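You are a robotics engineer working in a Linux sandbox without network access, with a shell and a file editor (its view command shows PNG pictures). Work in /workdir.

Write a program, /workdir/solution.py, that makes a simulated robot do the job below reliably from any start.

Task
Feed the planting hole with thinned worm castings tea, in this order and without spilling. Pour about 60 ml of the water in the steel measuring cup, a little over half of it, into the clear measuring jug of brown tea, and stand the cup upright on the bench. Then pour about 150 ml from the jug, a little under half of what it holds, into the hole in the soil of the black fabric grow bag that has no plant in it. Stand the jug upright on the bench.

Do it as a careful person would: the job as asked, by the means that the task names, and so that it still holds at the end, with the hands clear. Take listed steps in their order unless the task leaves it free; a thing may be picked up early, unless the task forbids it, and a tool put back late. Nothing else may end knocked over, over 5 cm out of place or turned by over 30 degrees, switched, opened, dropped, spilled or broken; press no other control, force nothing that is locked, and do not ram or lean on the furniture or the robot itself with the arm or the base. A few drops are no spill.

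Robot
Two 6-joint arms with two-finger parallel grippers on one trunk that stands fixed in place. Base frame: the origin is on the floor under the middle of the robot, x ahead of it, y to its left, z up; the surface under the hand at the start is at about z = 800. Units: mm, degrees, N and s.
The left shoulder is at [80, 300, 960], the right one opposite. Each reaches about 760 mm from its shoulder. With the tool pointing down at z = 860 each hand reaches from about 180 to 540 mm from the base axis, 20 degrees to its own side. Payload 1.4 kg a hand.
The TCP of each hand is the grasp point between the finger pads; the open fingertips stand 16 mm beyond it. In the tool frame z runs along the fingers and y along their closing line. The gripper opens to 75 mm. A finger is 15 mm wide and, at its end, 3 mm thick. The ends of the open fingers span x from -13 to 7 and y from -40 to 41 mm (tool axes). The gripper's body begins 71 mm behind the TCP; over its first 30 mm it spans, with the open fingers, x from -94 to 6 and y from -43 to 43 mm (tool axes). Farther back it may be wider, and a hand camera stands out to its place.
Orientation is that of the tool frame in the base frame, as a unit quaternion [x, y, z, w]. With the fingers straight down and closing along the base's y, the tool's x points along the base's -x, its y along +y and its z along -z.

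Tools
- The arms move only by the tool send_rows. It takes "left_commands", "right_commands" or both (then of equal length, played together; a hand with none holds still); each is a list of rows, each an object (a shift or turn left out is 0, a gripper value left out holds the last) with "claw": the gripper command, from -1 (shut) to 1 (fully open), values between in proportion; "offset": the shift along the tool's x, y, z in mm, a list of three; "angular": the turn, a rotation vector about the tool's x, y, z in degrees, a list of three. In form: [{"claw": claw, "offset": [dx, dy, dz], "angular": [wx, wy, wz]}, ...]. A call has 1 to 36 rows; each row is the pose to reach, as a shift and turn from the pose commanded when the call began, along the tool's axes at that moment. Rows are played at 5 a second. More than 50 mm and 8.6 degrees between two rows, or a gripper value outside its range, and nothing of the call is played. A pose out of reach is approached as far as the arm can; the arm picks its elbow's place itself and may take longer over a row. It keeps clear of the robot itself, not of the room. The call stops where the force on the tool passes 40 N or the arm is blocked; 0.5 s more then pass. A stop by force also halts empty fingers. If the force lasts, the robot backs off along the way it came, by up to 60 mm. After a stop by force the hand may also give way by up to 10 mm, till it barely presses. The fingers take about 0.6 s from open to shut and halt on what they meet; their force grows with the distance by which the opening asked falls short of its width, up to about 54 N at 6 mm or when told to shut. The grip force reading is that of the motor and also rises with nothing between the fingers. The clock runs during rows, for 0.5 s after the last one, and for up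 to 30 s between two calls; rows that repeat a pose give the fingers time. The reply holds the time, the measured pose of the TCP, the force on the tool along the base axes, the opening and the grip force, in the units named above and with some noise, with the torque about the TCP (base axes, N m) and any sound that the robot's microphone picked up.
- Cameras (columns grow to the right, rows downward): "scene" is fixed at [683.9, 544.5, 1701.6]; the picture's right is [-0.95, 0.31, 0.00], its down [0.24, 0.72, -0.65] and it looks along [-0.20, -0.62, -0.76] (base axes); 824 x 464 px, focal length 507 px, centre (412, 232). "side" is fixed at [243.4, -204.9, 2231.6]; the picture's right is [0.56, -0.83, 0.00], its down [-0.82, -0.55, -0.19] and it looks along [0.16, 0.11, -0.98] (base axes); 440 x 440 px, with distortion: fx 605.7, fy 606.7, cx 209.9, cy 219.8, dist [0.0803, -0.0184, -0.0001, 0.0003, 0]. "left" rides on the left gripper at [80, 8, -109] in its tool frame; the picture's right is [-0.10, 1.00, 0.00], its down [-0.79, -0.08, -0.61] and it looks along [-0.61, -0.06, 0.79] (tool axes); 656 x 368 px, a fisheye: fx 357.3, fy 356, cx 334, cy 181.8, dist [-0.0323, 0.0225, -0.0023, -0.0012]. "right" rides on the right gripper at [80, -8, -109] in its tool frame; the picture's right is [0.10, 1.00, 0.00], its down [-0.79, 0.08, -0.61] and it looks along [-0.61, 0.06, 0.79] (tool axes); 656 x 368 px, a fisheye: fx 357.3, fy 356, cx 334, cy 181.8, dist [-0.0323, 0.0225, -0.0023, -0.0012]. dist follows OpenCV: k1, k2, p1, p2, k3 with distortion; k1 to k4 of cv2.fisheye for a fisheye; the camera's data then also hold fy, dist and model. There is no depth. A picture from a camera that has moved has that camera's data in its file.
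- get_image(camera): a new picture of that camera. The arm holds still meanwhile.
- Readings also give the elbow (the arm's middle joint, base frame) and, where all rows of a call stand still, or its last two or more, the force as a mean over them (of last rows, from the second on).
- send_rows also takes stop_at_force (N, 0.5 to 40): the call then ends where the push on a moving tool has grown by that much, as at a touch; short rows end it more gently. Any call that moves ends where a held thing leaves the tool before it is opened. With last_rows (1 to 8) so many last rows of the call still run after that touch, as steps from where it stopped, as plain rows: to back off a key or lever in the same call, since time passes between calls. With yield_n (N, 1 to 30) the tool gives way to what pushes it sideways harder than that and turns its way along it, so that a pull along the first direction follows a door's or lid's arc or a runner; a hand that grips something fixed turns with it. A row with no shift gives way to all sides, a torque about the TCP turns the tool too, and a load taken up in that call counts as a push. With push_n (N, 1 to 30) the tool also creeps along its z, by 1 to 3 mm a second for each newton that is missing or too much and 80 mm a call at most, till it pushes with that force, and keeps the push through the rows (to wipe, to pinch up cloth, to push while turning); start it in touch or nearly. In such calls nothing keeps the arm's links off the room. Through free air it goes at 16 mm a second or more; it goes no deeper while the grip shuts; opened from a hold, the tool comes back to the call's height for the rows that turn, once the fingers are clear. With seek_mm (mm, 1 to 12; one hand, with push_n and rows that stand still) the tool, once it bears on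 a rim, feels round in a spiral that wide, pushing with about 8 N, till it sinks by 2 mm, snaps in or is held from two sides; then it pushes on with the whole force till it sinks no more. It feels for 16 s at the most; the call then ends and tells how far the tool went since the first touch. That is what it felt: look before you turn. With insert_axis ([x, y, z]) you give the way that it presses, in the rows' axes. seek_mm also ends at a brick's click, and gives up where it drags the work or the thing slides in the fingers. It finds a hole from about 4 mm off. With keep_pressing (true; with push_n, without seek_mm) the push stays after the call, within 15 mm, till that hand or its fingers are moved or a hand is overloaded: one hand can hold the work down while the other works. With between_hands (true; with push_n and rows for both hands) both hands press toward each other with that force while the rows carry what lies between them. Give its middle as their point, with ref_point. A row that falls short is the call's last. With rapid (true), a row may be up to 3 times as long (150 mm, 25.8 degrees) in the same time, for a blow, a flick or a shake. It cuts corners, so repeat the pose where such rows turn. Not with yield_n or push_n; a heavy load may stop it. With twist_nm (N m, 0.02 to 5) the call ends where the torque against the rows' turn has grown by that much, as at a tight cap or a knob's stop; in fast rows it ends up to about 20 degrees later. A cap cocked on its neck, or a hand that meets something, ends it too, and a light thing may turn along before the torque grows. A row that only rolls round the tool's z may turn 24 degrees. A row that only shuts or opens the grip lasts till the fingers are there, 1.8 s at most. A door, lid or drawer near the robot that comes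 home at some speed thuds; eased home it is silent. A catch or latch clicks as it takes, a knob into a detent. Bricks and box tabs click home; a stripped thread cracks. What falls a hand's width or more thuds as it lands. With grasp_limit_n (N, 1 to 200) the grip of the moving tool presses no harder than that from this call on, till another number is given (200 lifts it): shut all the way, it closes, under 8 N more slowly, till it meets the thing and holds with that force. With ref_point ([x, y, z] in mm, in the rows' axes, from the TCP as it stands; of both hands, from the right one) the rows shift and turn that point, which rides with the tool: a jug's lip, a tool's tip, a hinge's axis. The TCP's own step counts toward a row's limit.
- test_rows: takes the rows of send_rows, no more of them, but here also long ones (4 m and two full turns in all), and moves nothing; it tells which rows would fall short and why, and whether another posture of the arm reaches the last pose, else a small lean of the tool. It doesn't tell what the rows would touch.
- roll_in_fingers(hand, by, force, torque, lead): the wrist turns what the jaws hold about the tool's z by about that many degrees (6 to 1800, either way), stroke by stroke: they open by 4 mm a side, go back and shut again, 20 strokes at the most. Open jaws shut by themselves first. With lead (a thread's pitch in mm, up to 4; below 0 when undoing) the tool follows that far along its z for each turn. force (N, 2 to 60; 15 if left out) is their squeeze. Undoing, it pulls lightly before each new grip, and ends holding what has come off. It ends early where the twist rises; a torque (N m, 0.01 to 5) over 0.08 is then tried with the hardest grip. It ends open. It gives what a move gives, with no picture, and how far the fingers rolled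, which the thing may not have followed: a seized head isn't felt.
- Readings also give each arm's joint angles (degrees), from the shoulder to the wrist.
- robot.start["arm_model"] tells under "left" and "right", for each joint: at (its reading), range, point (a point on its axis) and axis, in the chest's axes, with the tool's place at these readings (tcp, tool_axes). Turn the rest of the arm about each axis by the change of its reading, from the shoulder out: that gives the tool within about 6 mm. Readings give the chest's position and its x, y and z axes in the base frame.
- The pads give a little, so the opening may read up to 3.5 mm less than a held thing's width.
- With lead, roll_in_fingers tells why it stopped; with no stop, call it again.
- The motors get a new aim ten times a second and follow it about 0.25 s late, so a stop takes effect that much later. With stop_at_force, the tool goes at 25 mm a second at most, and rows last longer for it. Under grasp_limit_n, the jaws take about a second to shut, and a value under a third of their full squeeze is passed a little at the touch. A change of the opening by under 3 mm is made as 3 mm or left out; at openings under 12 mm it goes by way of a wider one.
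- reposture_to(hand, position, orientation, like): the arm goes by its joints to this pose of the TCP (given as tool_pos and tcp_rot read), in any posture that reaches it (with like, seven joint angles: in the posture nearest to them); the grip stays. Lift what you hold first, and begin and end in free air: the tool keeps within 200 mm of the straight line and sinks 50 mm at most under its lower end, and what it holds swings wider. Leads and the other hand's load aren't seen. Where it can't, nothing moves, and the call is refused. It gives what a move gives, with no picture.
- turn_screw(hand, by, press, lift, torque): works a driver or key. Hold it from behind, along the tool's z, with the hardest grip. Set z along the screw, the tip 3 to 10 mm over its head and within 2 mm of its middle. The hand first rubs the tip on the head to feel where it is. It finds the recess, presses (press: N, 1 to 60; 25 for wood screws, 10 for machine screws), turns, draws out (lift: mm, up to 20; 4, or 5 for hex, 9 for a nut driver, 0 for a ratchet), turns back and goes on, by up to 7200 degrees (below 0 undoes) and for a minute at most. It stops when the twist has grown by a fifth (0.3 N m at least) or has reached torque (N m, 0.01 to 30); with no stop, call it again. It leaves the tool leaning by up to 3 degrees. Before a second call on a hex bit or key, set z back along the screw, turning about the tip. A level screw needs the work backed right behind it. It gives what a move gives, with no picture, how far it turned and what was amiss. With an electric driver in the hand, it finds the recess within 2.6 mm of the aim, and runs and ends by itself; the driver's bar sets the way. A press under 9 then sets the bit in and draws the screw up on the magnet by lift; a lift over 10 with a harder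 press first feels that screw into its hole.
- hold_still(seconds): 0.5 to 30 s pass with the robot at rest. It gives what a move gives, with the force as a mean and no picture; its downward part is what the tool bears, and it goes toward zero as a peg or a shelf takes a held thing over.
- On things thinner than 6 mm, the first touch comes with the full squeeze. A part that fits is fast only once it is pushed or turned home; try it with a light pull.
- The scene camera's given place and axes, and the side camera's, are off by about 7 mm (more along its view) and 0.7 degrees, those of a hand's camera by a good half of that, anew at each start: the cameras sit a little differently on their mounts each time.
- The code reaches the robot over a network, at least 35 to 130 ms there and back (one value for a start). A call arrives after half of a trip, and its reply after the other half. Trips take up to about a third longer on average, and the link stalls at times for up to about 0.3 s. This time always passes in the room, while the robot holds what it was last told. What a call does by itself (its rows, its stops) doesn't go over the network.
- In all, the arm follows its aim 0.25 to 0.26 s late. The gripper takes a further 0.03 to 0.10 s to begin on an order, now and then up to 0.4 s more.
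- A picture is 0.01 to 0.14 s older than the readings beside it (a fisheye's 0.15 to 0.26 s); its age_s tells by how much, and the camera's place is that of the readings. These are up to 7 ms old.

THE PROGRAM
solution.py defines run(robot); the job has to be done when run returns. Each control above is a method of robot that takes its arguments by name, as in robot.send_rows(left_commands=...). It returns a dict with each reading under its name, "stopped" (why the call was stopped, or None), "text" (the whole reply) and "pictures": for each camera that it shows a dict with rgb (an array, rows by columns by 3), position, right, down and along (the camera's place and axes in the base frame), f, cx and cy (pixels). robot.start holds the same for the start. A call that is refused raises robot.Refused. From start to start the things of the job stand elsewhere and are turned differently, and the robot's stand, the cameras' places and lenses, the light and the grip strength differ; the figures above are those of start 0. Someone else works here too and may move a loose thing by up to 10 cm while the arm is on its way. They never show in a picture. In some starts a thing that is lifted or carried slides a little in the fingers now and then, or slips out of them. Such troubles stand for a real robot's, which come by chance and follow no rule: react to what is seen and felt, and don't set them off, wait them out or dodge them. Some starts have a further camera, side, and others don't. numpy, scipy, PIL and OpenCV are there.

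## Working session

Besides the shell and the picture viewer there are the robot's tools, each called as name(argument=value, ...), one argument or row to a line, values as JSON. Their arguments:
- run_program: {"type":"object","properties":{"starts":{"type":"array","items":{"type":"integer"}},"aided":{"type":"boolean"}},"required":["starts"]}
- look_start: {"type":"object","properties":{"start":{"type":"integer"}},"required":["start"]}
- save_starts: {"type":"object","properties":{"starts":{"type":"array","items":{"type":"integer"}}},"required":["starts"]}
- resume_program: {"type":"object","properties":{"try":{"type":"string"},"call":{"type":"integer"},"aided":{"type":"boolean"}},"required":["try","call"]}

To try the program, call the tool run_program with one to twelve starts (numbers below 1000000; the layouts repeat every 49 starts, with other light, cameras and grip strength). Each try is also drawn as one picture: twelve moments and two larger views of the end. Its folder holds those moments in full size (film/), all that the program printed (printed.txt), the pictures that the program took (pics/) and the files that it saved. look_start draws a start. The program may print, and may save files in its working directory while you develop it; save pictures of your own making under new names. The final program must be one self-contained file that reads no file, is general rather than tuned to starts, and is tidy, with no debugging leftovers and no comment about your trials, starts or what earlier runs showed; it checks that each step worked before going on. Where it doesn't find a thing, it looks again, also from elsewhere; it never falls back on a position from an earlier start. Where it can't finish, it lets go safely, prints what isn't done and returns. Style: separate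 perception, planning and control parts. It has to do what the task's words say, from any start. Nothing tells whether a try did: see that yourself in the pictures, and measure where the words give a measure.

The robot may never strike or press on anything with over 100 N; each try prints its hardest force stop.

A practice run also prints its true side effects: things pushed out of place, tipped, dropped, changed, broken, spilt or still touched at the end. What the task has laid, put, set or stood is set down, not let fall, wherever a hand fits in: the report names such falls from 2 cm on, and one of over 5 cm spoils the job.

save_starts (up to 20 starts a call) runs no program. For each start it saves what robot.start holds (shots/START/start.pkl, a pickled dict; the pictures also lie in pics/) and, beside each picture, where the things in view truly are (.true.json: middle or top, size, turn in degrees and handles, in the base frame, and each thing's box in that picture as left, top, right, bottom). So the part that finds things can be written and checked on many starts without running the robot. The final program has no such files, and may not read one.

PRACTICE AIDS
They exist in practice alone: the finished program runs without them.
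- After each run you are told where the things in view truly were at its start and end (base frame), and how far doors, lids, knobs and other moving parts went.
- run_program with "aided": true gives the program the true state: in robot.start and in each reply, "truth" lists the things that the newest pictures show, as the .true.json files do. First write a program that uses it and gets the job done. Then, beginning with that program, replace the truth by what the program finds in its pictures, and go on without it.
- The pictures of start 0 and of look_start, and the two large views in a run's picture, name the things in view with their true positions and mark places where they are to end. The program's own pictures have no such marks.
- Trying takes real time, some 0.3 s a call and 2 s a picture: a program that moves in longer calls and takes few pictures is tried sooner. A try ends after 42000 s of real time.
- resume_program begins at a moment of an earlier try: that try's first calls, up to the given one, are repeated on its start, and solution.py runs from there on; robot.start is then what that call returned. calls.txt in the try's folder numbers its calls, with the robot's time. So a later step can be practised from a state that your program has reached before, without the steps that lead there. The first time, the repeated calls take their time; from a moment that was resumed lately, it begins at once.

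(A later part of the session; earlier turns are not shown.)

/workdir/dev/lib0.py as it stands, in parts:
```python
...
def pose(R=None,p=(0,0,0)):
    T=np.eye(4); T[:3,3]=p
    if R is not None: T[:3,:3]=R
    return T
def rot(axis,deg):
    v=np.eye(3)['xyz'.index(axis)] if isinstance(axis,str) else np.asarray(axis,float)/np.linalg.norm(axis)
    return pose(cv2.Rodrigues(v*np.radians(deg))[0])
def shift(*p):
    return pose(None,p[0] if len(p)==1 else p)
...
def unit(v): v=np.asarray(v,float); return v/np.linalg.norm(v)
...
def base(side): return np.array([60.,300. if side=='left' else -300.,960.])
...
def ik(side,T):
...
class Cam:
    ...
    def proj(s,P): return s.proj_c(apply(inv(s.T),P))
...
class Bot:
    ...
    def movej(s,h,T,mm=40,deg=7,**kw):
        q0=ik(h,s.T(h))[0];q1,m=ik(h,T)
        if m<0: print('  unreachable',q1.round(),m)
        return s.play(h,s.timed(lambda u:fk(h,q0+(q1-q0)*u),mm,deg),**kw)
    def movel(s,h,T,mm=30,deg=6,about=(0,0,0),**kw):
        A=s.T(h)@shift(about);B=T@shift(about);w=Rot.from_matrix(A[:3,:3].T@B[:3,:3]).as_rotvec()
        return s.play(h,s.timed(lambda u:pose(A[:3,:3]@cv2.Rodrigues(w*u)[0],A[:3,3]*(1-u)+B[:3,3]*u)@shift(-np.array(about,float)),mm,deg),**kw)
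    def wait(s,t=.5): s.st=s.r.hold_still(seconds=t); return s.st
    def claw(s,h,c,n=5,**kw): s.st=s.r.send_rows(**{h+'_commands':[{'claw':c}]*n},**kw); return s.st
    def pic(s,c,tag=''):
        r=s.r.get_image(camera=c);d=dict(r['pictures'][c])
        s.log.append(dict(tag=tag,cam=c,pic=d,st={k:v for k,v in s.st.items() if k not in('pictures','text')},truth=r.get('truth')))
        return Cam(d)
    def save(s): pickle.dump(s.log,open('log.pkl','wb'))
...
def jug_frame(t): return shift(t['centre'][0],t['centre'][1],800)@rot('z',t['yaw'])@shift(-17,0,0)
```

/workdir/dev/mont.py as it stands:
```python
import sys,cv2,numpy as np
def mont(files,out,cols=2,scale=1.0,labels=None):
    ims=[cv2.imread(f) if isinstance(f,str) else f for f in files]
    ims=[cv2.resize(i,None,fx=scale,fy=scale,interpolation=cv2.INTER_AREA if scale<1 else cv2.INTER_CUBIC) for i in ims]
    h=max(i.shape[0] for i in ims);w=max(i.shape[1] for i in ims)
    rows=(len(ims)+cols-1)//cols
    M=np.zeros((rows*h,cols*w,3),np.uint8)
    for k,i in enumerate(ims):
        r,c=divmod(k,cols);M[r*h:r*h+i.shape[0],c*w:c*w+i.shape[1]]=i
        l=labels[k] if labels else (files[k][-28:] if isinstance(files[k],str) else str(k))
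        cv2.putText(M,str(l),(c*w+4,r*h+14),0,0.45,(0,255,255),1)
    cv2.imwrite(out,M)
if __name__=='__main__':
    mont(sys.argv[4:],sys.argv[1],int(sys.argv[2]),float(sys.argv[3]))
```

View /tmp/m.png

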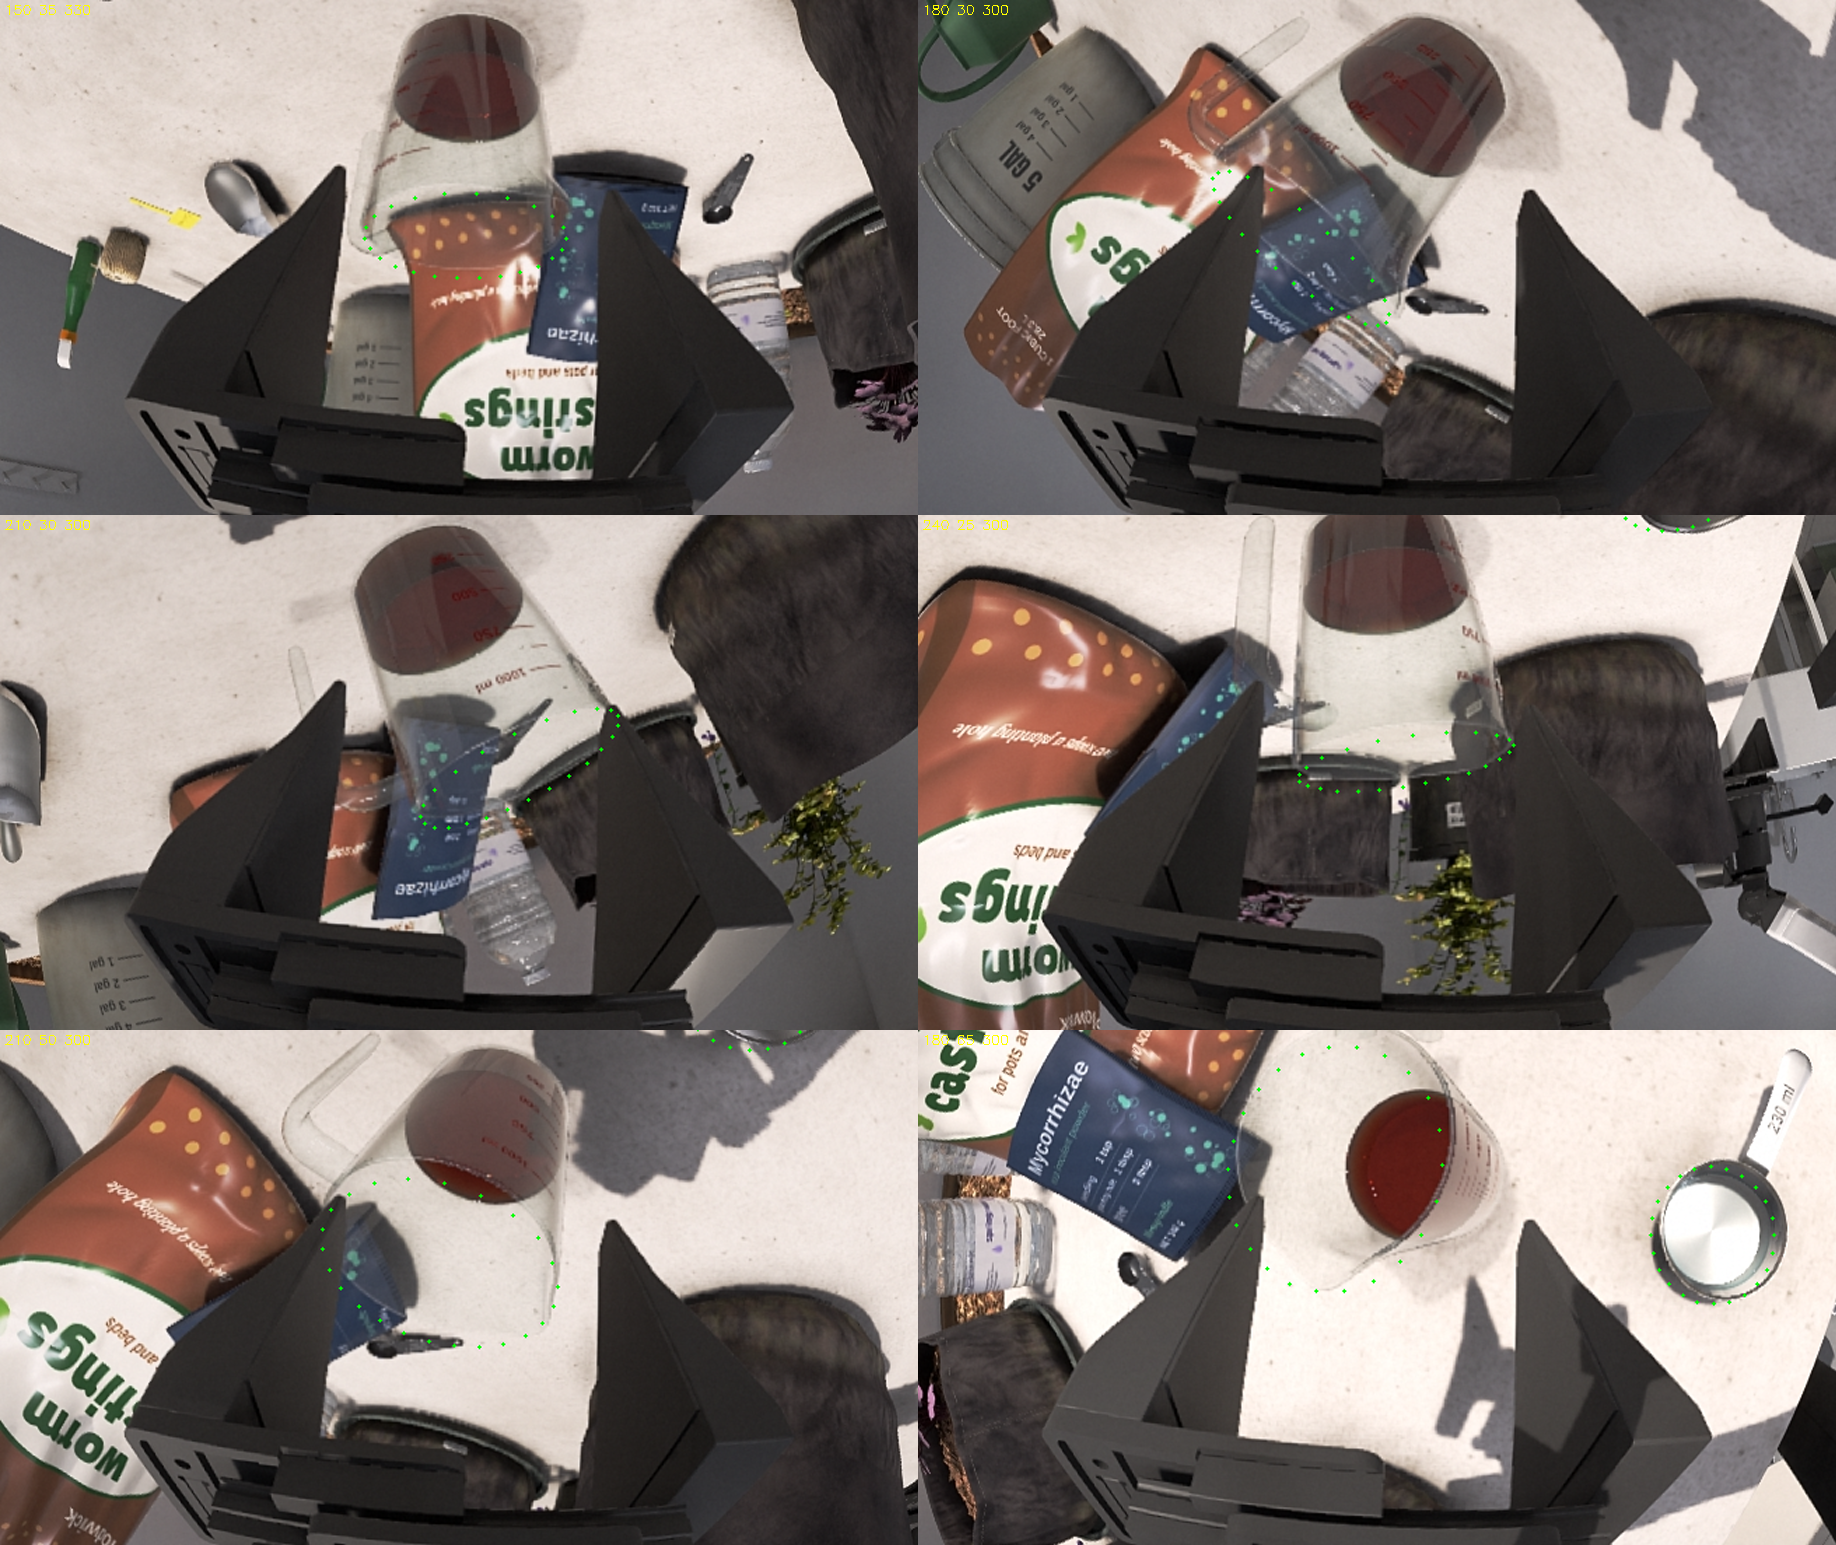

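View /tmp/m2.png

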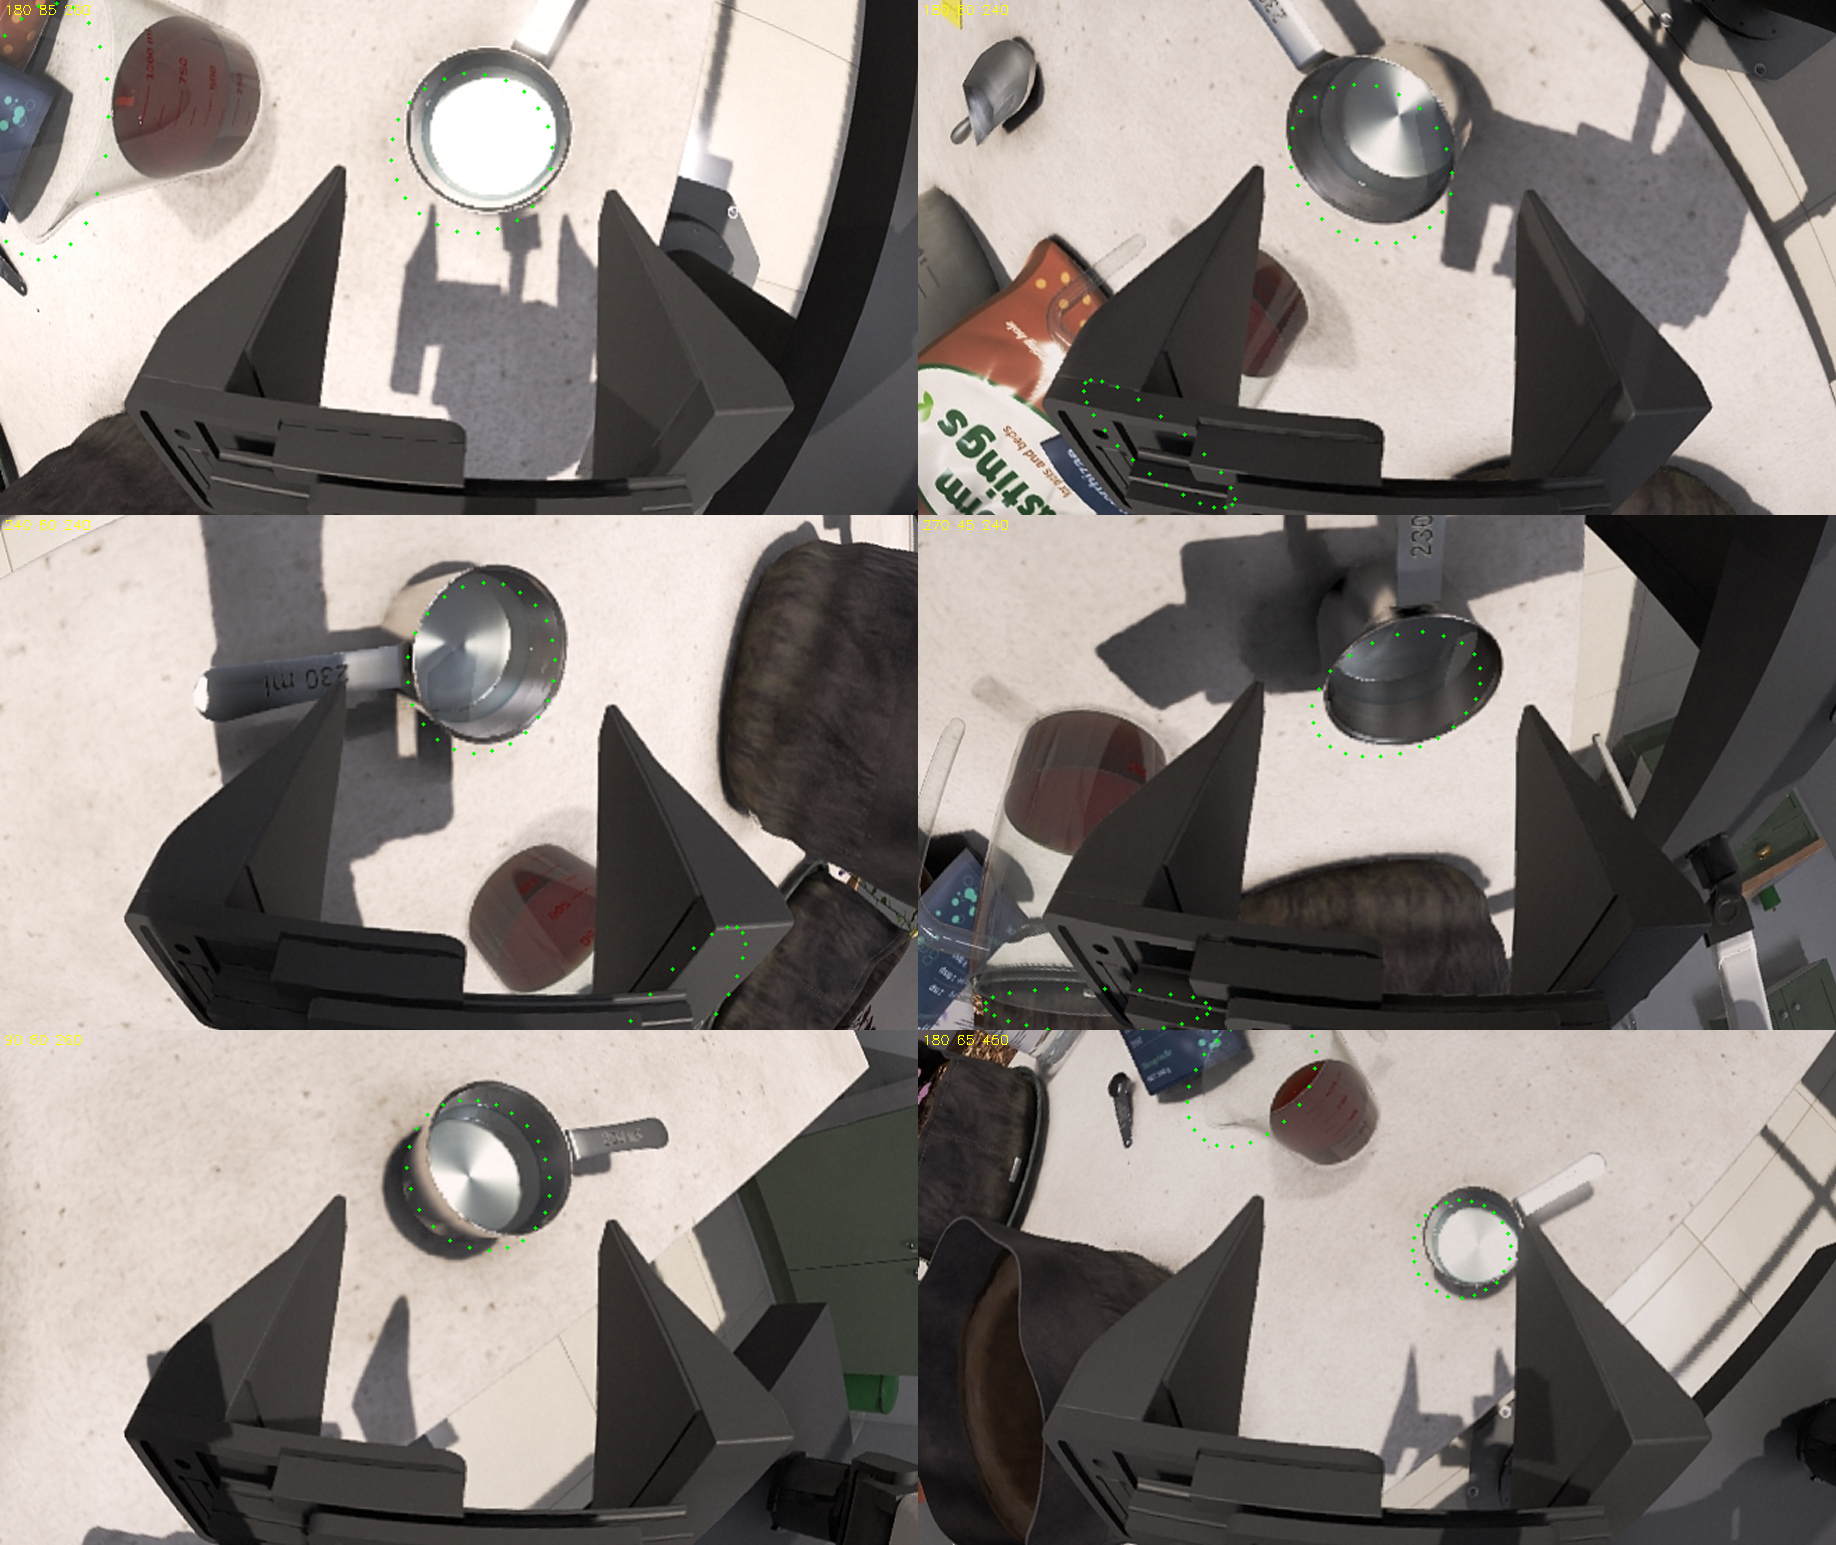

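```bash
cd /workdir; cat >> dev/lib0.py <<'E'
def rim_grip(r,z,taper,az,flip,lean):
    down=pose(np.array([[0,1,0],[1,0,0],[0,0,-1.]]))
    return rot('z',az)@shift(r,0,z)@rot('y',taper)@down@rot('z',0 if flip>0 else 180)@rot('y',-lean)
def pour_pose(lipw,head,tilt,lip):
    lip=np.array(lip,float)
    return shift(lipw)@rot('z',head)@rot('y',tilt)@rot('z',-np.degrees(np.arctan2(lip[1],lip[0])))@shift(-lip)
E
cat > /tmp/t.py <<'E'
exec(open('dev/lib0.py').read())
import json,glob
def truth(s):
    T={}
    for f in glob.glob(f'shots/{s}/pics/*.true.json'):
        for t in json.load(open(f))['things']: T[t['name']]=t
    return T
heads=np.arange(-180,180,15)
for s in range(49):
    T=truth(s);J=jug_frame(T['measuring jug']);bag=np.array(T['open grow bag']['centre'])
    to=unit(np.r_[(base('right')-bag)[:2],0])
    P=np.array([[pour_pose(bag*[1,1,0]+to*25-25*np.array([np.cos(np.radians(h)),np.sin(np.radians(h)),0])+[0,0,z],h,t,(-69,0,143)) for t,z in ((35,1165),(50,1135),(65,1105),(80,1085))] for h in heads])
    res=[]
    for az in (-90,-75,-60,-45,-32,32,45,60,75,90):
      for flip in (1,-1):
        for lean in (0,15,30,45):
            G=rim_grip(57,135,4.5,az,flip,lean)
            m0=min(ik('right',np.array([shift(0,0,dz)@J@G for dz in (0,60)]))[1])
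            m1=ik('right',P@G)[1].min(1)
            res.append((min(m0,m1.max()),m0,m1.max(),az,flip,lean,heads[m1.argmax()]))
    if s==20:
        for r in res: print('   ',np.round(r).astype(int).tolist()) if r[2]>0 and r[4]>0 else 0
    o=[]
    for amax in (32,45,90):
        b=max(r for r in res if abs(r[3])<=amax);o.append(np.round(b).astype(int).tolist())
    print(s,T['measuring jug']['yaw'],*o)
E
python3 /tmp/t.py
```

```text
0 -83.0 [-62, 16, -62, -32, -1, 45, 135] [-54, 12, -54, -45, -1, 45, 150] [-41, -36, -41, -90, -1, 45, -180]
1 60.0 [-49, 59, -49, 32, 1, 45, -45] [-41, 62, -41, 45, 1, 45, -60] [-26, 48, -26, 90, 1, 45, -90]
2 96.0 [-62, 45, -62, 32, 1, 45, -60] [-55, 42, -55, 45, 1, 45, -60] [-41, -22, -41, 90, 1, 45, -105]
3 -163.0 [-62, -59, -62, 32, 1, 45, -45] [-62, -59, -62, 32, 1, 45, -45] [-62, -59, -62, 32, 1, 45, -45]
4 122.0 [-35, 44, -35, 32, 1, 45, -45] [-26, 29, -26, 45, 1, 45, -60] [-17, -17, -14, 75, 1, 45, -75]
5 -98.0 [-49, 39, -49, -32, -1, 45, 150] [-41, 21, -41, -45, -1, 45, 150] [-33, -3, -33, -60, -1, 45, 165]
6 -90.0 [-49, 24, -49, -32, -1, 45, 135] [-40, 15, -40, -45, -1, 45, 150] [-28, -22, -28, -75, -1, 45, 165]
7 -42.0 [-62, 44, -62, -32, -1, 45, 150] [-54, 51, -54, -45, -1, 45, 150] [-40, -26, -40, 90, 1, 45, -90]
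8 -97.0 [-49, 31, -49, -32, -1, 45, 150] [-41, 11, -41, -45, -1, 45, 150] [-33, -25, -33, -60, -1, 45, 165]
9 -90.0 [-76, 4, -76, -32, -1, 45, 150] [-69, -9, -69, -45, -1, 45, 150] [-58, -49, -58, -75, -1, 45, -180]
10 95.0 [-80, 40, -80, 32, 1, 45, -45] [-73, 42, -73, 45, 1, 45, -45] [-60, -55, -60, -90, -1, 45, -165]
11 72.0 [-50, 18, -50, 32, 1, 45, -60] [-42, 25, -42, 45, 1, 45, -75] [-28, 13, -28, 90, 1, 45, -105]
12 84.0 [-48, 40, -48, 32, 1, 45, -60] [-40, 43, -40, 45, 1, 45, -60] [-26, 13, -26, 90, 1, 45, -90]
13 -85.0 [-49, 36, -49, -32, -1, 45, 150] [-41, 27, -41, -45, -1, 45, 150] [-29, -23, -29, -75, -1, 45, -180]
14 82.0 [-49, 34, -49, 32, 1, 45, -45] [-41, 40, -41, 45, 1, 45, -60] [-26, 29, -26, 90, 1, 45, -90]
15 -76.0 [-49, 53, -49, -32, -1, 45, 150] [-41, 43, -41, -45, -1, 45, 150] [-29, 0, -29, -75, -1, 45, -180]
16 81.0 [-76, 5, -76, 32, 1, 45, -60] [-68, 10, -68, 45, 1, 45, -60] [-55, -9, -55, 90, 1, 45, -90]
17 42.0 [-35, 12, -35, 32, 1, 45, -60] [-28, 25, -28, 45, 1, 45, -60] [-12, 12, -12, -90, -1, 45, -180]
18 -1.0 [-62, -7, -62, -32, -1, 45, 150] [-54, -49, -54, 45, 1, 45, -60] [-40, 8, -40, 90, 1, 45, -90]
19 83.0 [-49, 62, -49, 32, 1, 45, -45] [-41, 62, -41, 45, 1, 45, -60] [-26, 32, -26, 90, 1, 45, -90]
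20 -80.0 [-62, 41, -62, -32, -1, 45, 150] [-54, 36, -54, -45, -1, 45, 150] [-41, -26, -41, -90, -1, 45, -180]
21 180.0 [-31, -31, -23, 32, 1, 45, -45] [-31, -31, -23, 32, 1, 45, -45] [-31, -31, -23, 32, 1, 45, -45]
22 -1.0 [-23, 10, -23, -32, -1, 45, 150] [-13, 26, -13, -45, -1, 45, 150] [2, 40, 2, 90, 1, 45, -105]
23 78.0 [-62, 50, -62, 32, 1, 45, -45] [-54, 54, -54, 45, 1, 45, -60] [-40, 25, -40, 90, 1, 45, -90]
24 133.0 [-76, 12, -76, 32, 1, 45, -60] [-68, 0, -68, 45, 1, 45, -60] [-57, -39, -57, 75, 1, 45, -90]
25 -178.0 [-46, -46, -35, -32, -1, 45, 150] [-46, -46, -35, -32, -1, 45, 150] [-46, -46, -35, -32, -1, 45, 150]
26 -77.0 [-77, 35, -77, -32, -1, 45, 150] [-70, 30, -70, -45, -1, 45, 150] [-57, -26, -57, -90, -1, 45, -165]
27 -86.0 [-49, 49, -49, -32, -1, 45, 135] [-40, 37, -40, -45, -1, 45, 150] [-28, -13, -28, -75, -1, 45, 165]
28 -90.0 [-49, 48, -49, -32, -1, 45, 150] [-41, 35, -41, -45, -1, 45, 150] [-29, -19, -29, -75, -1, 45, -180]
29 -163.0 [-49, -47, -49, -32, -1, 45, 150] [-49, -49, -41, 45, 1, 45, -60] [-49, -49, -41, 45, 1, 45, -60]
30 70.0 [-76, 14, -76, 32, 1, 45, -45] [-68, 25, -68, 45, 1, 45, -60] [-56, 34, -56, 90, 1, 45, -90]
31 -19.0 [-62, 38, -62, -32, -1, 45, 150] [-54, -34, -54, 45, 1, 45, -60] [-40, 23, -40, 90, 1, 45, -90]
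32 10.0 [-49, 3, -49, -32, -1, 45, 150] [-41, -15, -41, 45, 1, 45, -60] [-26, 39, -26, 90, 1, 45, -90]
33 -84.0 [-35, 58, -35, -32, -1, 45, 150] [-27, 50, -27, -45, -1, 45, 150] [-12, -12, -12, -90, -1, 45, -165]
34 -42.0 [-62, 36, -62, -32, -1, 45, 150] [-54, 43, -54, -45, -1, 45, 150] [-40, -29, -40, 90, 1, 45, -90]
35 -78.0 [-36, 48, -36, -32, -1, 45, 135] [-27, 46, -27, -45, -1, 45, 150] [-12, -12, -12, -90, -1, 45, -180]
36 -18.0 [-49, 33, -49, -32, -1, 45, 150] [-41, 44, -41, -45, -1, 45, 150] [-26, 3, -26, 90, 1, 45, -90]
37 81.0 [-62, 12, -62, 32, 1, 45, -60] [-55, 14, -55, 45, 1, 45, -60] [-41, -17, -41, 90, 1, 45, -105]
38 -137.0 [-49, -15, -49, -32, -1, 45, 150] [-41, -38, -41, -45, -1, 45, 150] [-41, -38, -41, -45, -1, 45, 150]
39 -86.0 [-49, 45, -49, -32, -1, 45, 135] [-40, 37, -40, -45, -1, 45, 150] [-28, -15, -28, -75, -1, 45, 165]
40 18.0 [-22, 8, -22, 32, 1, 45, -60] [-13, 7, -13, -45, -1, 45, 150] [2, 62, 2, 90, 1, 45, -105]
41 71.0 [-35, 56, -35, 32, 1, 45, -45] [-26, 62, -26, 45, 1, 45, -60] [-11, 35, -11, 90, 1, 45, -90]
42 -81.0 [-76, 3, -76, -32, -1, 45, 135] [-68, -4, -68, -45, -1, 45, 150] [-57, -57, -55, -90, -1, 45, -180]
43 -20.0 [-49, 40, -49, -32, -1, 45, 150] [-41, 52, -41, -45, -1, 45, 150] [-26, 11, -26, 90, 1, 45, -90]
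44 104.0 [-48, 40, -48, 32, 1, 45, -60] [-40, 38, -40, 45, 1, 45, -60] [-26, -21, -26, 90, 1, 45, -90]
45 88.0 [-49, 62, -49, 32, 1, 45, -45] [-41, 60, -41, 45, 1, 45, -60] [-26, 19, -26, 90, 1, 45, -90]
46 153.0 [-48, -3, -48, 32, 1, 45, -60] [-40, -23, -40, 45, 1, 45, -60] [-35, -35, -33, 60, 1, 45, -75]
47 -73.0 [-49, 56, -49, -32, -1, 45, 150] [-41, 48, -41, -45, -1, 45, 150] [-27, -19, -27, -90, -1, 45, -165]
48 -170.0 [-79, -79, -76, 32, 1, 45, -60] [-79, -79, -76, 32, 1, 45, -60] [-79, -79, -76, 32, 1, 45, -60]
```

```bash
cd /workdir; cat >> dev/lib0.py <<'E'
def circ(r,z,n=24): a=np.arange(n)*2*np.pi/n;return np.c_[r*np.cos(a),r*np.sin(a),0*a+z]
E
cat > dev/util.py <<'E'
import json,glob,pickle,sys,cv2,numpy as np
sys.path.insert(0,'/workdir/dev')
from mont import mont
def truth(s):
    T={}
    for f in glob.glob(f'/workdir/shots/{s}/pics/*.true.json'):
        for t in json.load(open(f))['things']: T[t['name']]=t
    return T
def start(s): return pickle.load(open(f'/workdir/shots/{s}/start.pkl','rb'))
def crop(rgb,c,half,scale,pts=(),gamma=1):
    M=np.array([[scale,0,-(c[0]-half)*scale],[0,scale,-(c[1]-half)*scale]],float)
    im=cv2.warpAffine(cv2.cvtColor(rgb,cv2.COLOR_RGB2BGR),M,(int(2*half*scale),)*2,flags=cv2.INTER_CUBIC)
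    if gamma!=1: im=(255*(im/255.)**gamma).astype(np.uint8)
    cols=[(0,255,0),(0,0,255),(255,128,0),(0,255,255),(255,0,255)]
    for k,P in enumerate(pts):
        for u in np.asarray(P).reshape(-1,2):
            v=M[:,:2]@u+M[:,2]
            if np.isfinite(v).all() and abs(v).max()<1e5: cv2.circle(im,tuple(v.round().astype(int).tolist()),1,cols[k%5],-1)
    return im
E
cat > /tmp/t.py <<'E'
exec(open('dev/lib0.py').read());exec(open('dev/util.py').read())
ims=[]
for s,cn in [(1,'side'),(25,'side'),(5,'side'),(21,'scene'),(3,'scene'),(1,'scene')]:
    c=Cam(start(s)['pictures'][cn]);b=np.array(truth(s)['open grow bag']['centre'])*[1,1,0]
    u=c.proj(b+circ(170,1040,48));half=np.ptp(u,axis=0).max()*.68
    ims.append(crop(c.rgb,c.proj(b+[0,0,950]),half,250/half,[u,c.proj(b+circ(105,950,48)),c.proj(b+circ(88,840,48)),c.proj(b+circ(150,800,48))],.55))
mont(ims,'/tmp/m.png',3)
E
python3 /tmp/t.py
```

```text
(no output)
```

View /tmp/m.png

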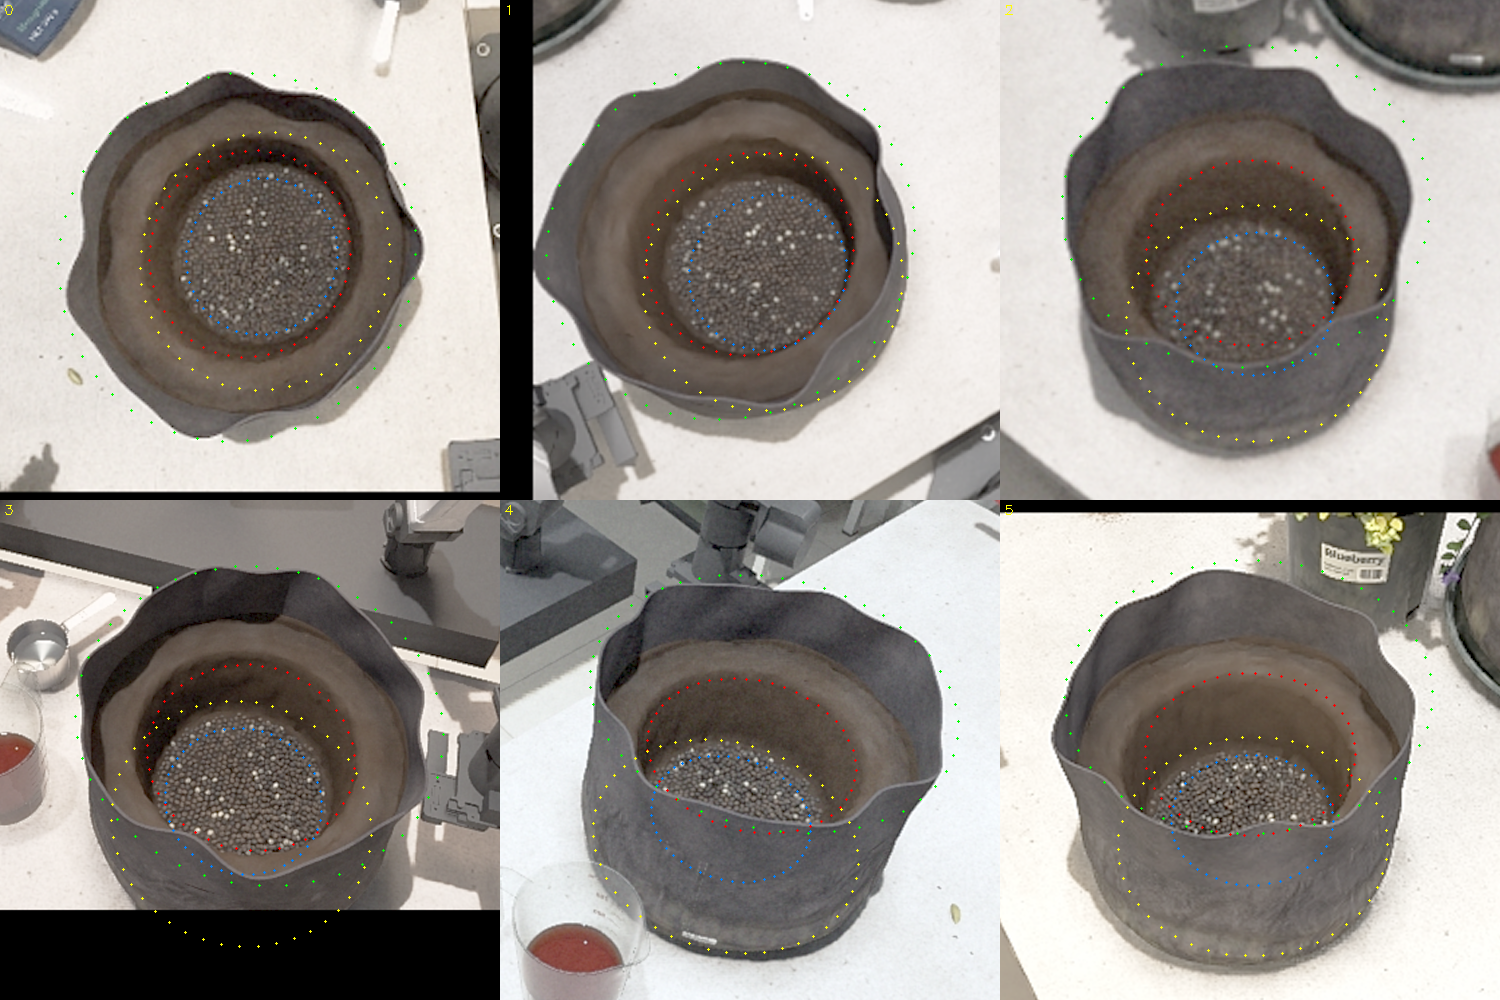

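```bash
cd /workdir; cat >> dev/lib0.py <<'E'
HAND=np.array([[0,0,0,14],[-22,0,-42,32],[-75,25,-86,22],[-75,-25,-86,22],[-15,25,-86,22],[-15,-25,-86,22],[-44,0,-125,35],[80,-8,-109,25],[30,-5,-120,12],[-44,0,-165,40],[-90,0,-165,32],[-44,0,-215,42]],float)
JUGP=np.vstack([circ(48,0,12),circ(52,50,12),circ(56,100,12),circ(60,145,12),[[-69,0,143],[100,0,130],[100,0,45]]])
def bagclear(P,r,bag):
    d=np.hypot(P[...,0]-bag[0],P[...,1]-bag[1]);z=P[...,2]
    w=np.hypot(np.maximum(abs(d-157)-20,0),np.maximum(z-1046,0))
    so=np.hypot(np.maximum(np.maximum(105-d,d-170),0),np.maximum(z-955,0))
    return (np.minimum(w,so)-r).min(-1)
def tp(T,P): return np.einsum('...ij,kj->...ki',T[...,:3,:3],P)+T[...,None,:3,3]
E
cat > /tmp/t.py <<'E'
exec(open('dev/lib0.py').read());exec(open('dev/util.py').read())
heads=np.arange(-180,180,10);zs=np.arange(980,1150,10)
fam={}
for lean in (45,60,70,80,90):
    for z in (80,105):
        for sp in (-20,0,20):
            fam[f'C lean{lean} z{z} skew{sp}']=[shift(96,0,z)@rot('z',sp*f)@rim_grip(0,0,0,0,f,lean) for f in (1,-1)]
for lean in (-60,-45,-30,-15,0,30,60):
    fam[f'B lean{lean}']=[shift(85,0,125)@rim_grip(0,0,0,90,f,lean) for f in (1,-1)]
for az in (32,60,90,120,145):
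    for lean in (0,15,30,45):
        for f in (1,-1):
            fam[f'R az{az} f{f} lean{lean}']=[rim_grip(57,135,4.5,az*s,f*s,lean) for s in (1,-1)]
out={k:[] for k in fam}
for bag in ([600,221,0],[500,321,0]):
    bag=np.array(bag,float);to=unit(np.r_[(base('right')-bag)[:2],0])
    V=np.array([[[[pour_pose(bag+to*off+[0,0,z],h,t,(-69,0,143)) for z in zs] for t in (48,62,76)] for h in heads] for off in (35,65)])
    cj=bagclear(tp(V,JUGP),0,bag)
    for k,Gs in fam.items():
        for G in Gs:
            T=V@G;ch=bagclear(tp(T,HAND[:,:3]),HAND[:,3],bag);m=ik('right',T)[1]
            m=np.where(np.minimum(cj,ch)>12,m,-200);mm=m.max(-1).min(-1);i=np.unravel_index(mm.argmax(),mm.shape)
            out[k].append((int(mm.max()),(35,65)[i[0]],int(heads[i[1]]),int(zs[m[i][2].argmax()])))
for k,v in out.items():
    if max(x[0] for x in v)>-25: print(k,*v)
E
python3 /tmp/t.py
```

```text
C lean70 z80 skew0 (-19, 65, -20, 1080) (-18, 65, 110, 1080) (-23, 65, -10, 1080) (-22, 65, 120, 1080)
C lean70 z80 skew20 (-8, 65, -20, 1080) (-8, 65, 110, 1080) (-13, 65, -10, 1080) (-13, 65, 120, 1080)
C lean70 z105 skew20 (-15, 65, -30, 1080) (-15, 65, 120, 1080) (-20, 65, -20, 1080) (-20, 65, 130, 1080)
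C lean80 z80 skew0 (-3, 65, -30, 1080) (-3, 65, 110, 1080) (-8, 65, -10, 1080) (-7, 65, 120, 1080)
C lean80 z80 skew20 (7, 65, -20, 1080) (7, 65, 110, 1080) (2, 65, -10, 1080) (3, 65, 120, 1080)
C lean80 z105 skew0 (-10, 65, -30, 1080) (-9, 65, 110, 1080) (-14, 65, -20, 1080) (-14, 65, 120, 1080)
C lean80 z105 skew20 (0, 65, -30, 1080) (0, 65, 110, 1080) (-4, 65, -10, 1080) (-4, 65, 120, 1080)
C lean90 z80 skew-20 (-18, 65, -10, 1070) (-17, 65, 100, 1070) (-22, 65, 0, 1070) (-22, 65, 110, 1070)
C lean90 z80 skew0 (8, 65, -30, 1080) (8, 65, 110, 1080) (4, 65, -20, 1080) (4, 65, 120, 1080)
C lean90 z80 skew20 (19, 65, -20, 1080) (19, 65, 110, 1080) (14, 65, -10, 1080) (14, 65, 120, 1080)
C lean90 z105 skew-20 (-23, 65, -30, 1080) (-23, 65, 120, 1080) (-27, 65, -20, 1080) (-27, 65, 130, 1080)
C lean90 z105 skew0 (3, 65, -30, 1080) (2, 65, 120, 1080) (0, 65, -20, 1080) (-1, 65, 130, 1080)
C lean90 z105 skew20 (12, 65, -30, 1080) (13, 65, 110, 1080) (8, 65, -20, 1080) (8, 65, 120, 1080)
B lean60 (-20, 65, -140, 1080) (-160, 65, 120, 1080) (-25, 65, -130, 1080) (-164, 65, 130, 1080)
R az60 f1 lean45 (-9, 65, -100, 1110) (-7, 65, -170, 1100) (-14, 65, -90, 1110) (-14, 65, -150, 1100)
R az90 f1 lean30 (-16, 65, -110, 1130) (-15, 65, -170, 1130) (-20, 65, -100, 1130) (-20, 65, -150, 1130)
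R az90 f1 lean45 (-1, 65, -100, 1140) (-4, 65, -150, 1140) (-6, 65, -90, 1140) (-8, 65, -140, 1140)
R az120 f1 lean15 (-23, 65, -120, 1120) (-26, 65, -150, 1130) (-27, 65, -110, 1120) (-30, 65, -140, 1130)
R az120 f1 lean30 (-9, 65, -120, 1140) (-16, 65, -170, 1140) (-14, 65, -110, 1140) (-21, 65, -160, 1140)
R az120 f1 lean45 (0, 65, -130, 1110) (-1, 65, -140, 1120) (-4, 65, -120, 1110) (-6, 65, -130, 1120)
R az145 f-1 lean0 (-13, 65, -130, 1110) (-13, 65, -140, 1110) (-18, 65, -120, 1110) (-17, 65, -130, 1110)
R az145 f1 lean15 (-15, 65, -130, 1110) (-17, 65, -150, 1120) (-19, 65, -110, 1110) (-21, 65, -140, 1120)
R az145 f-1 lean15 (-23, 65, -130, 1100) (-20, 65, -150, 1100) (-25, 65, -110, 1100) (-25, 65, -140, 1100)
R az145 f1 lean30 (-7, 65, -140, 1120) (-10, 65, -130, 1130) (-12, 65, -130, 1120) (-15, 65, -120, 1130)
R az145 f1 lean45 (0, 65, -150, 1130) (-2, 65, -120, 1140) (-5, 65, -140, 1130) (-7, 65, -110, 1140)
```

```bash
cd /workdir; cat > /tmp/t.py <<'E'
exec(open('dev/lib0.py').read());exec(open('dev/util.py').read())
heads=np.arange(-180,180,10);zs=np.arange(1000,1150,10)
fam={}
for lean in (45,60,70):
    for f in (1,-1): fam[f'C f{f} lean{lean}']=shift(96,0,85)@rim_grip(0,0,0,0,f,lean)
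for lean in (0,30,60,80):
    for f in (1,-1): fam[f'B f{f} lean{lean}']=shift(90,0,120)@rim_grip(0,0,0,90,f,lean)
for az in (-120,-90,-60,-35,35,60,90,120):
    for lean in (0,15,30,45):
        for f in (1,-1):
            fam[f'R az{az} f{f} lean{lean}']=rim_grip(57,135,4.5,az,f,lean)
out={k:[] for k in fam}
for bag in ([600,121,0],[600,221,0],[500,321,0],[450,170,0]):
    bag=np.array(bag,float);to=unit(np.r_[(base('left')-bag)[:2],0])
    V=np.array([[[[pour_pose(bag+to*off-25*np.array([np.cos(np.radians(h)),np.sin(np.radians(h)),0])+[0,0,z],h,t,(-69,0,143)) for z in zs] for t in (48,62,76)] for h in heads] for off in (20,)])
    cj=bagclear(tp(V,JUGP),0,bag)
    for k,G in fam.items():
            T=V@G;ch=bagclear(tp(T,HAND[:,:3]),HAND[:,3],bag);m=ik('left',T)[1]
            m=np.where(np.minimum(cj,ch)>20,m,-200);mm=m.max(-1).min(-1);i=np.unravel_index(mm.argmax(),mm.shape)
            out[k].append((int(mm.max()),int(heads[i[1]]),int(zs[m[i][2].argmax()])))
for k,v in out.items():
    if min(x[0] for x in v)>-5: print(k,*v)
E
python3 /tmp/t.py
```

```text
(no output)
```

```bash
cd /workdir; sed -i 's/>-5: print/>-35: print/; s/for off in (20,)/for off in (45,)/' /tmp/t.py; python3 /tmp/t.py
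```

```text
C f-1 lean60 (-32, 120, 1090) (-24, 130, 1090) (10, 140, 1090) (17, 120, 1090)
C f1 lean70 (-33, -160, 1090) (-24, -150, 1090) (7, -140, 1090) (17, -160, 1090)
C f-1 lean70 (-28, 120, 1090) (-20, 130, 1090) (15, 140, 1090) (21, 120, 1090)
B f1 lean30 (-22, 160, 1080) (-14, 170, 1080) (22, -180, 1140) (31, 160, 1140)
B f1 lean60 (19, 160, 1140) (17, 170, 1140) (10, -180, 1140) (10, 160, 1140)
B f1 lean80 (-1, 160, 1140) (-6, 170, 1140) (-19, -180, 1140) (-21, 160, 1140)
R az-120 f1 lean0 (-19, 120, 1110) (-19, 130, 1110) (-17, 140, 1110) (-17, 120, 1110)
R az-120 f-1 lean0 (-9, 120, 1110) (-1, 150, 1110) (31, 160, 1140) (35, 140, 1140)
R az-120 f1 lean15 (-12, 120, 1090) (-12, 130, 1090) (-10, 140, 1090) (-10, 120, 1090)
R az-120 f-1 lean15 (14, 140, 1120) (23, 150, 1120) (52, 170, 1140) (52, 170, 1140)
R az-120 f1 lean30 (-19, 120, 1090) (-12, 130, 1090) (-8, 140, 1090) (-9, 120, 1090)
R az-120 f-1 lean30 (38, 150, 1140) (44, 170, 1140) (44, -170, 1140) (42, -180, 1140)
R az-120 f-1 lean45 (23, -170, 1140) (21, -170, 1140) (18, -170, 1140) (20, 170, 1140)
R az-90 f-1 lean0 (-31, 120, 1090) (-23, 130, 1090) (9, 160, 1110) (17, 140, 1120)
R az-90 f-1 lean15 (0, 140, 1110) (7, 150, 1110) (40, 160, 1140) (47, 140, 1140)
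R az-90 f-1 lean30 (29, 140, 1140) (38, 150, 1140) (49, -180, 1140) (47, 170, 1140)
R az-90 f-1 lean45 (22, 160, 1140) (20, 170, 1140) (19, 170, 1140) (21, 150, 1140)
R az-60 f1 lean0 (-26, 170, 1080) (-25, -180, 1080) (-10, -140, 1090) (-9, -160, 1090)
R az-60 f-1 lean15 (-20, 140, 1080) (-12, 150, 1080) (20, 160, 1140) (28, 140, 1140)
R az-60 f-1 lean30 (11, 120, 1130) (19, 130, 1140) (50, 140, 1140) (53, 150, 1140)
R az-60 f-1 lean45 (38, 120, 1140) (39, 140, 1140) (42, 150, 1140) (41, 140, 1140)
R az-35 f1 lean0 (-28, 140, 1080) (-20, 150, 1080) (0, -170, 1080) (2, -180, 1080)
R az-35 f-1 lean30 (-10, 120, 1090) (-2, 130, 1090) (29, 140, 1140) (36, 120, 1140)
R az-35 f-1 lean45 (15, 120, 1130) (23, 130, 1140) (55, 140, 1140) (54, 140, 1140)
R az35 f-1 lean0 (-29, -180, 1080) (-21, -170, 1080) (-1, -180, 1080) (3, 150, 1080)
R az35 f1 lean30 (-11, -160, 1090) (-3, -150, 1090) (28, -150, 1140) (35, -160, 1140)
R az35 f1 lean45 (13, -160, 1120) (21, -150, 1140) (52, -140, 1140) (54, -170, 1140)
R az60 f-1 lean0 (-28, 160, 1080) (-23, 160, 1080) (-9, 150, 1080) (-9, 130, 1080)
R az60 f1 lean15 (-20, -160, 1090) (-13, -150, 1090) (21, -150, 1140) (27, -180, 1140)
R az60 f1 lean30 (10, -160, 1130) (18, -150, 1140) (51, -150, 1140) (53, -180, 1140)
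R az60 f1 lean45 (39, -160, 1140) (39, -160, 1140) (42, -140, 1140) (40, -180, 1140)
R az90 f1 lean0 (-31, -160, 1090) (-23, -150, 1090) (10, -150, 1110) (16, -180, 1120)
R az90 f1 lean15 (-1, -180, 1110) (6, -170, 1110) (41, -150, 1140) (47, -180, 1140)
R az90 f1 lean30 (28, -180, 1140) (37, -170, 1140) (48, -170, 1140) (45, 150, 1140)
R az90 f1 lean45 (21, 160, 1140) (20, -180, 1140) (19, -160, 1140) (21, -180, 1140)
R az120 f1 lean0 (-9, -160, 1100) (-1, -150, 1100) (32, -150, 1140) (35, -180, 1140)
R az120 f-1 lean0 (-20, -160, 1110) (-20, -150, 1110) (-20, -140, 1110) (-19, -160, 1110)
R az120 f1 lean15 (14, -180, 1130) (22, -170, 1140) (53, -170, 1140) (53, 150, 1140)
R az120 f-1 lean15 (-14, -160, 1090) (-14, -150, 1090) (-14, -140, 1090) (-13, -160, 1090)
R az120 f1 lean30 (38, -180, 1140) (44, -180, 1140) (44, 170, 1140) (42, 140, 1140)
R az120 f-1 lean30 (-20, -160, 1090) (-13, -150, 1090) (-14, -140, 1090) (-13, -160, 1090)
R az120 f1 lean45 (23, 140, 1140) (21, 150, 1140) (18, 170, 1140) (19, 150, 1140)
```

```bash
cd /workdir; cat > dev/e2.py <<'E'
def rep(b,h,tag,name='measuring jug'):
    t=b.truth(name);s=b.st
    print(tag,'t',s['time'],'tcp',s[h+'_tool_pos'],'F',s[h+'_force'],'M',s[h+'_moment'],'op',s[h+'_opening'],s[h+'_grip_force'],t and {k:t[k] for k in t if k in('centre','yaw','tilt','foot_top_z')}, t and [k for k in t if k not in ('name','centre','size','yaw','tilt','foot_top_z','handles')])
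def run(robot):
    b=Bot(robot);h='right'
    J=jug_frame(b.truth('measuring jug'))
    G=rim_grip(57,133,4.5,-45,-1,45)
    b.movel(h,shift(0,0,100)@b.T(h))
    b.movej(h,shift(0,0,55)@J@G,claw=.4);b.wait();b.pic(h,'above');rep(b,h,'above')
    b.movel(h,J@G,mm=10);b.wait();b.pic(h,'at');rep(b,h,'at')
    b.claw(h,-1,6);b.pic(h,'shut');b.pic('scene','shut');rep(b,h,'shut')
    b.movel(h,shift(0,0,70)@J@G,mm=10);b.wait();b.pic(h,'lift');rep(b,h,'lift')
    V=shift(0,0,70)@J
    for t in (20,40,52):
        b.movel(h,V@shift(0,0,70)@rot('y',-t)@shift(0,0,-70)@G,deg=3);b.wait(2);b.pic(h,f'tilt{t}');rep(b,h,f'tilt{t}')
    b.wait(15);b.pic(h,'held');b.pic('scene','held');rep(b,h,'held')
    b.movel(h,V@G,deg=3);b.wait();b.pic(h,'back');rep(b,h,'back')
    b.movel(h,J@G,mm=5);b.wait();rep(b,h,'down')
    b.claw(h,.4);b.movel(h,shift(0,0,55)@J@G);b.pic(h,'end');rep(b,h,'end')
    b.save()
E
cat dev/lib0.py dev/e2.py > solution.py
cat > dev/show.py <<'E'
import sys,pickle,cv2
sys.path.insert(0,'/workdir/dev')
from mont import mont
L=pickle.load(open(sys.argv[1]+'/log.pkl','rb'))
sel=eval(sys.argv[4]) if len(sys.argv)>4 else range(len(L))
L=[(i,L[i]) for i in sel]
mont([cv2.resize(cv2.cvtColor(e['pic']['rgb'],cv2.COLOR_RGB2BGR),(656,368)) if e['cam']=='scene' else cv2.cvtColor(e['pic']['rgb'],cv2.COLOR_RGB2BGR) for i,e in L],'/tmp/m.png',int(sys.argv[2]),float(sys.argv[3]),[f"{i} {e['tag']}" for i,e in L])
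E
```

```text
(no output)
```

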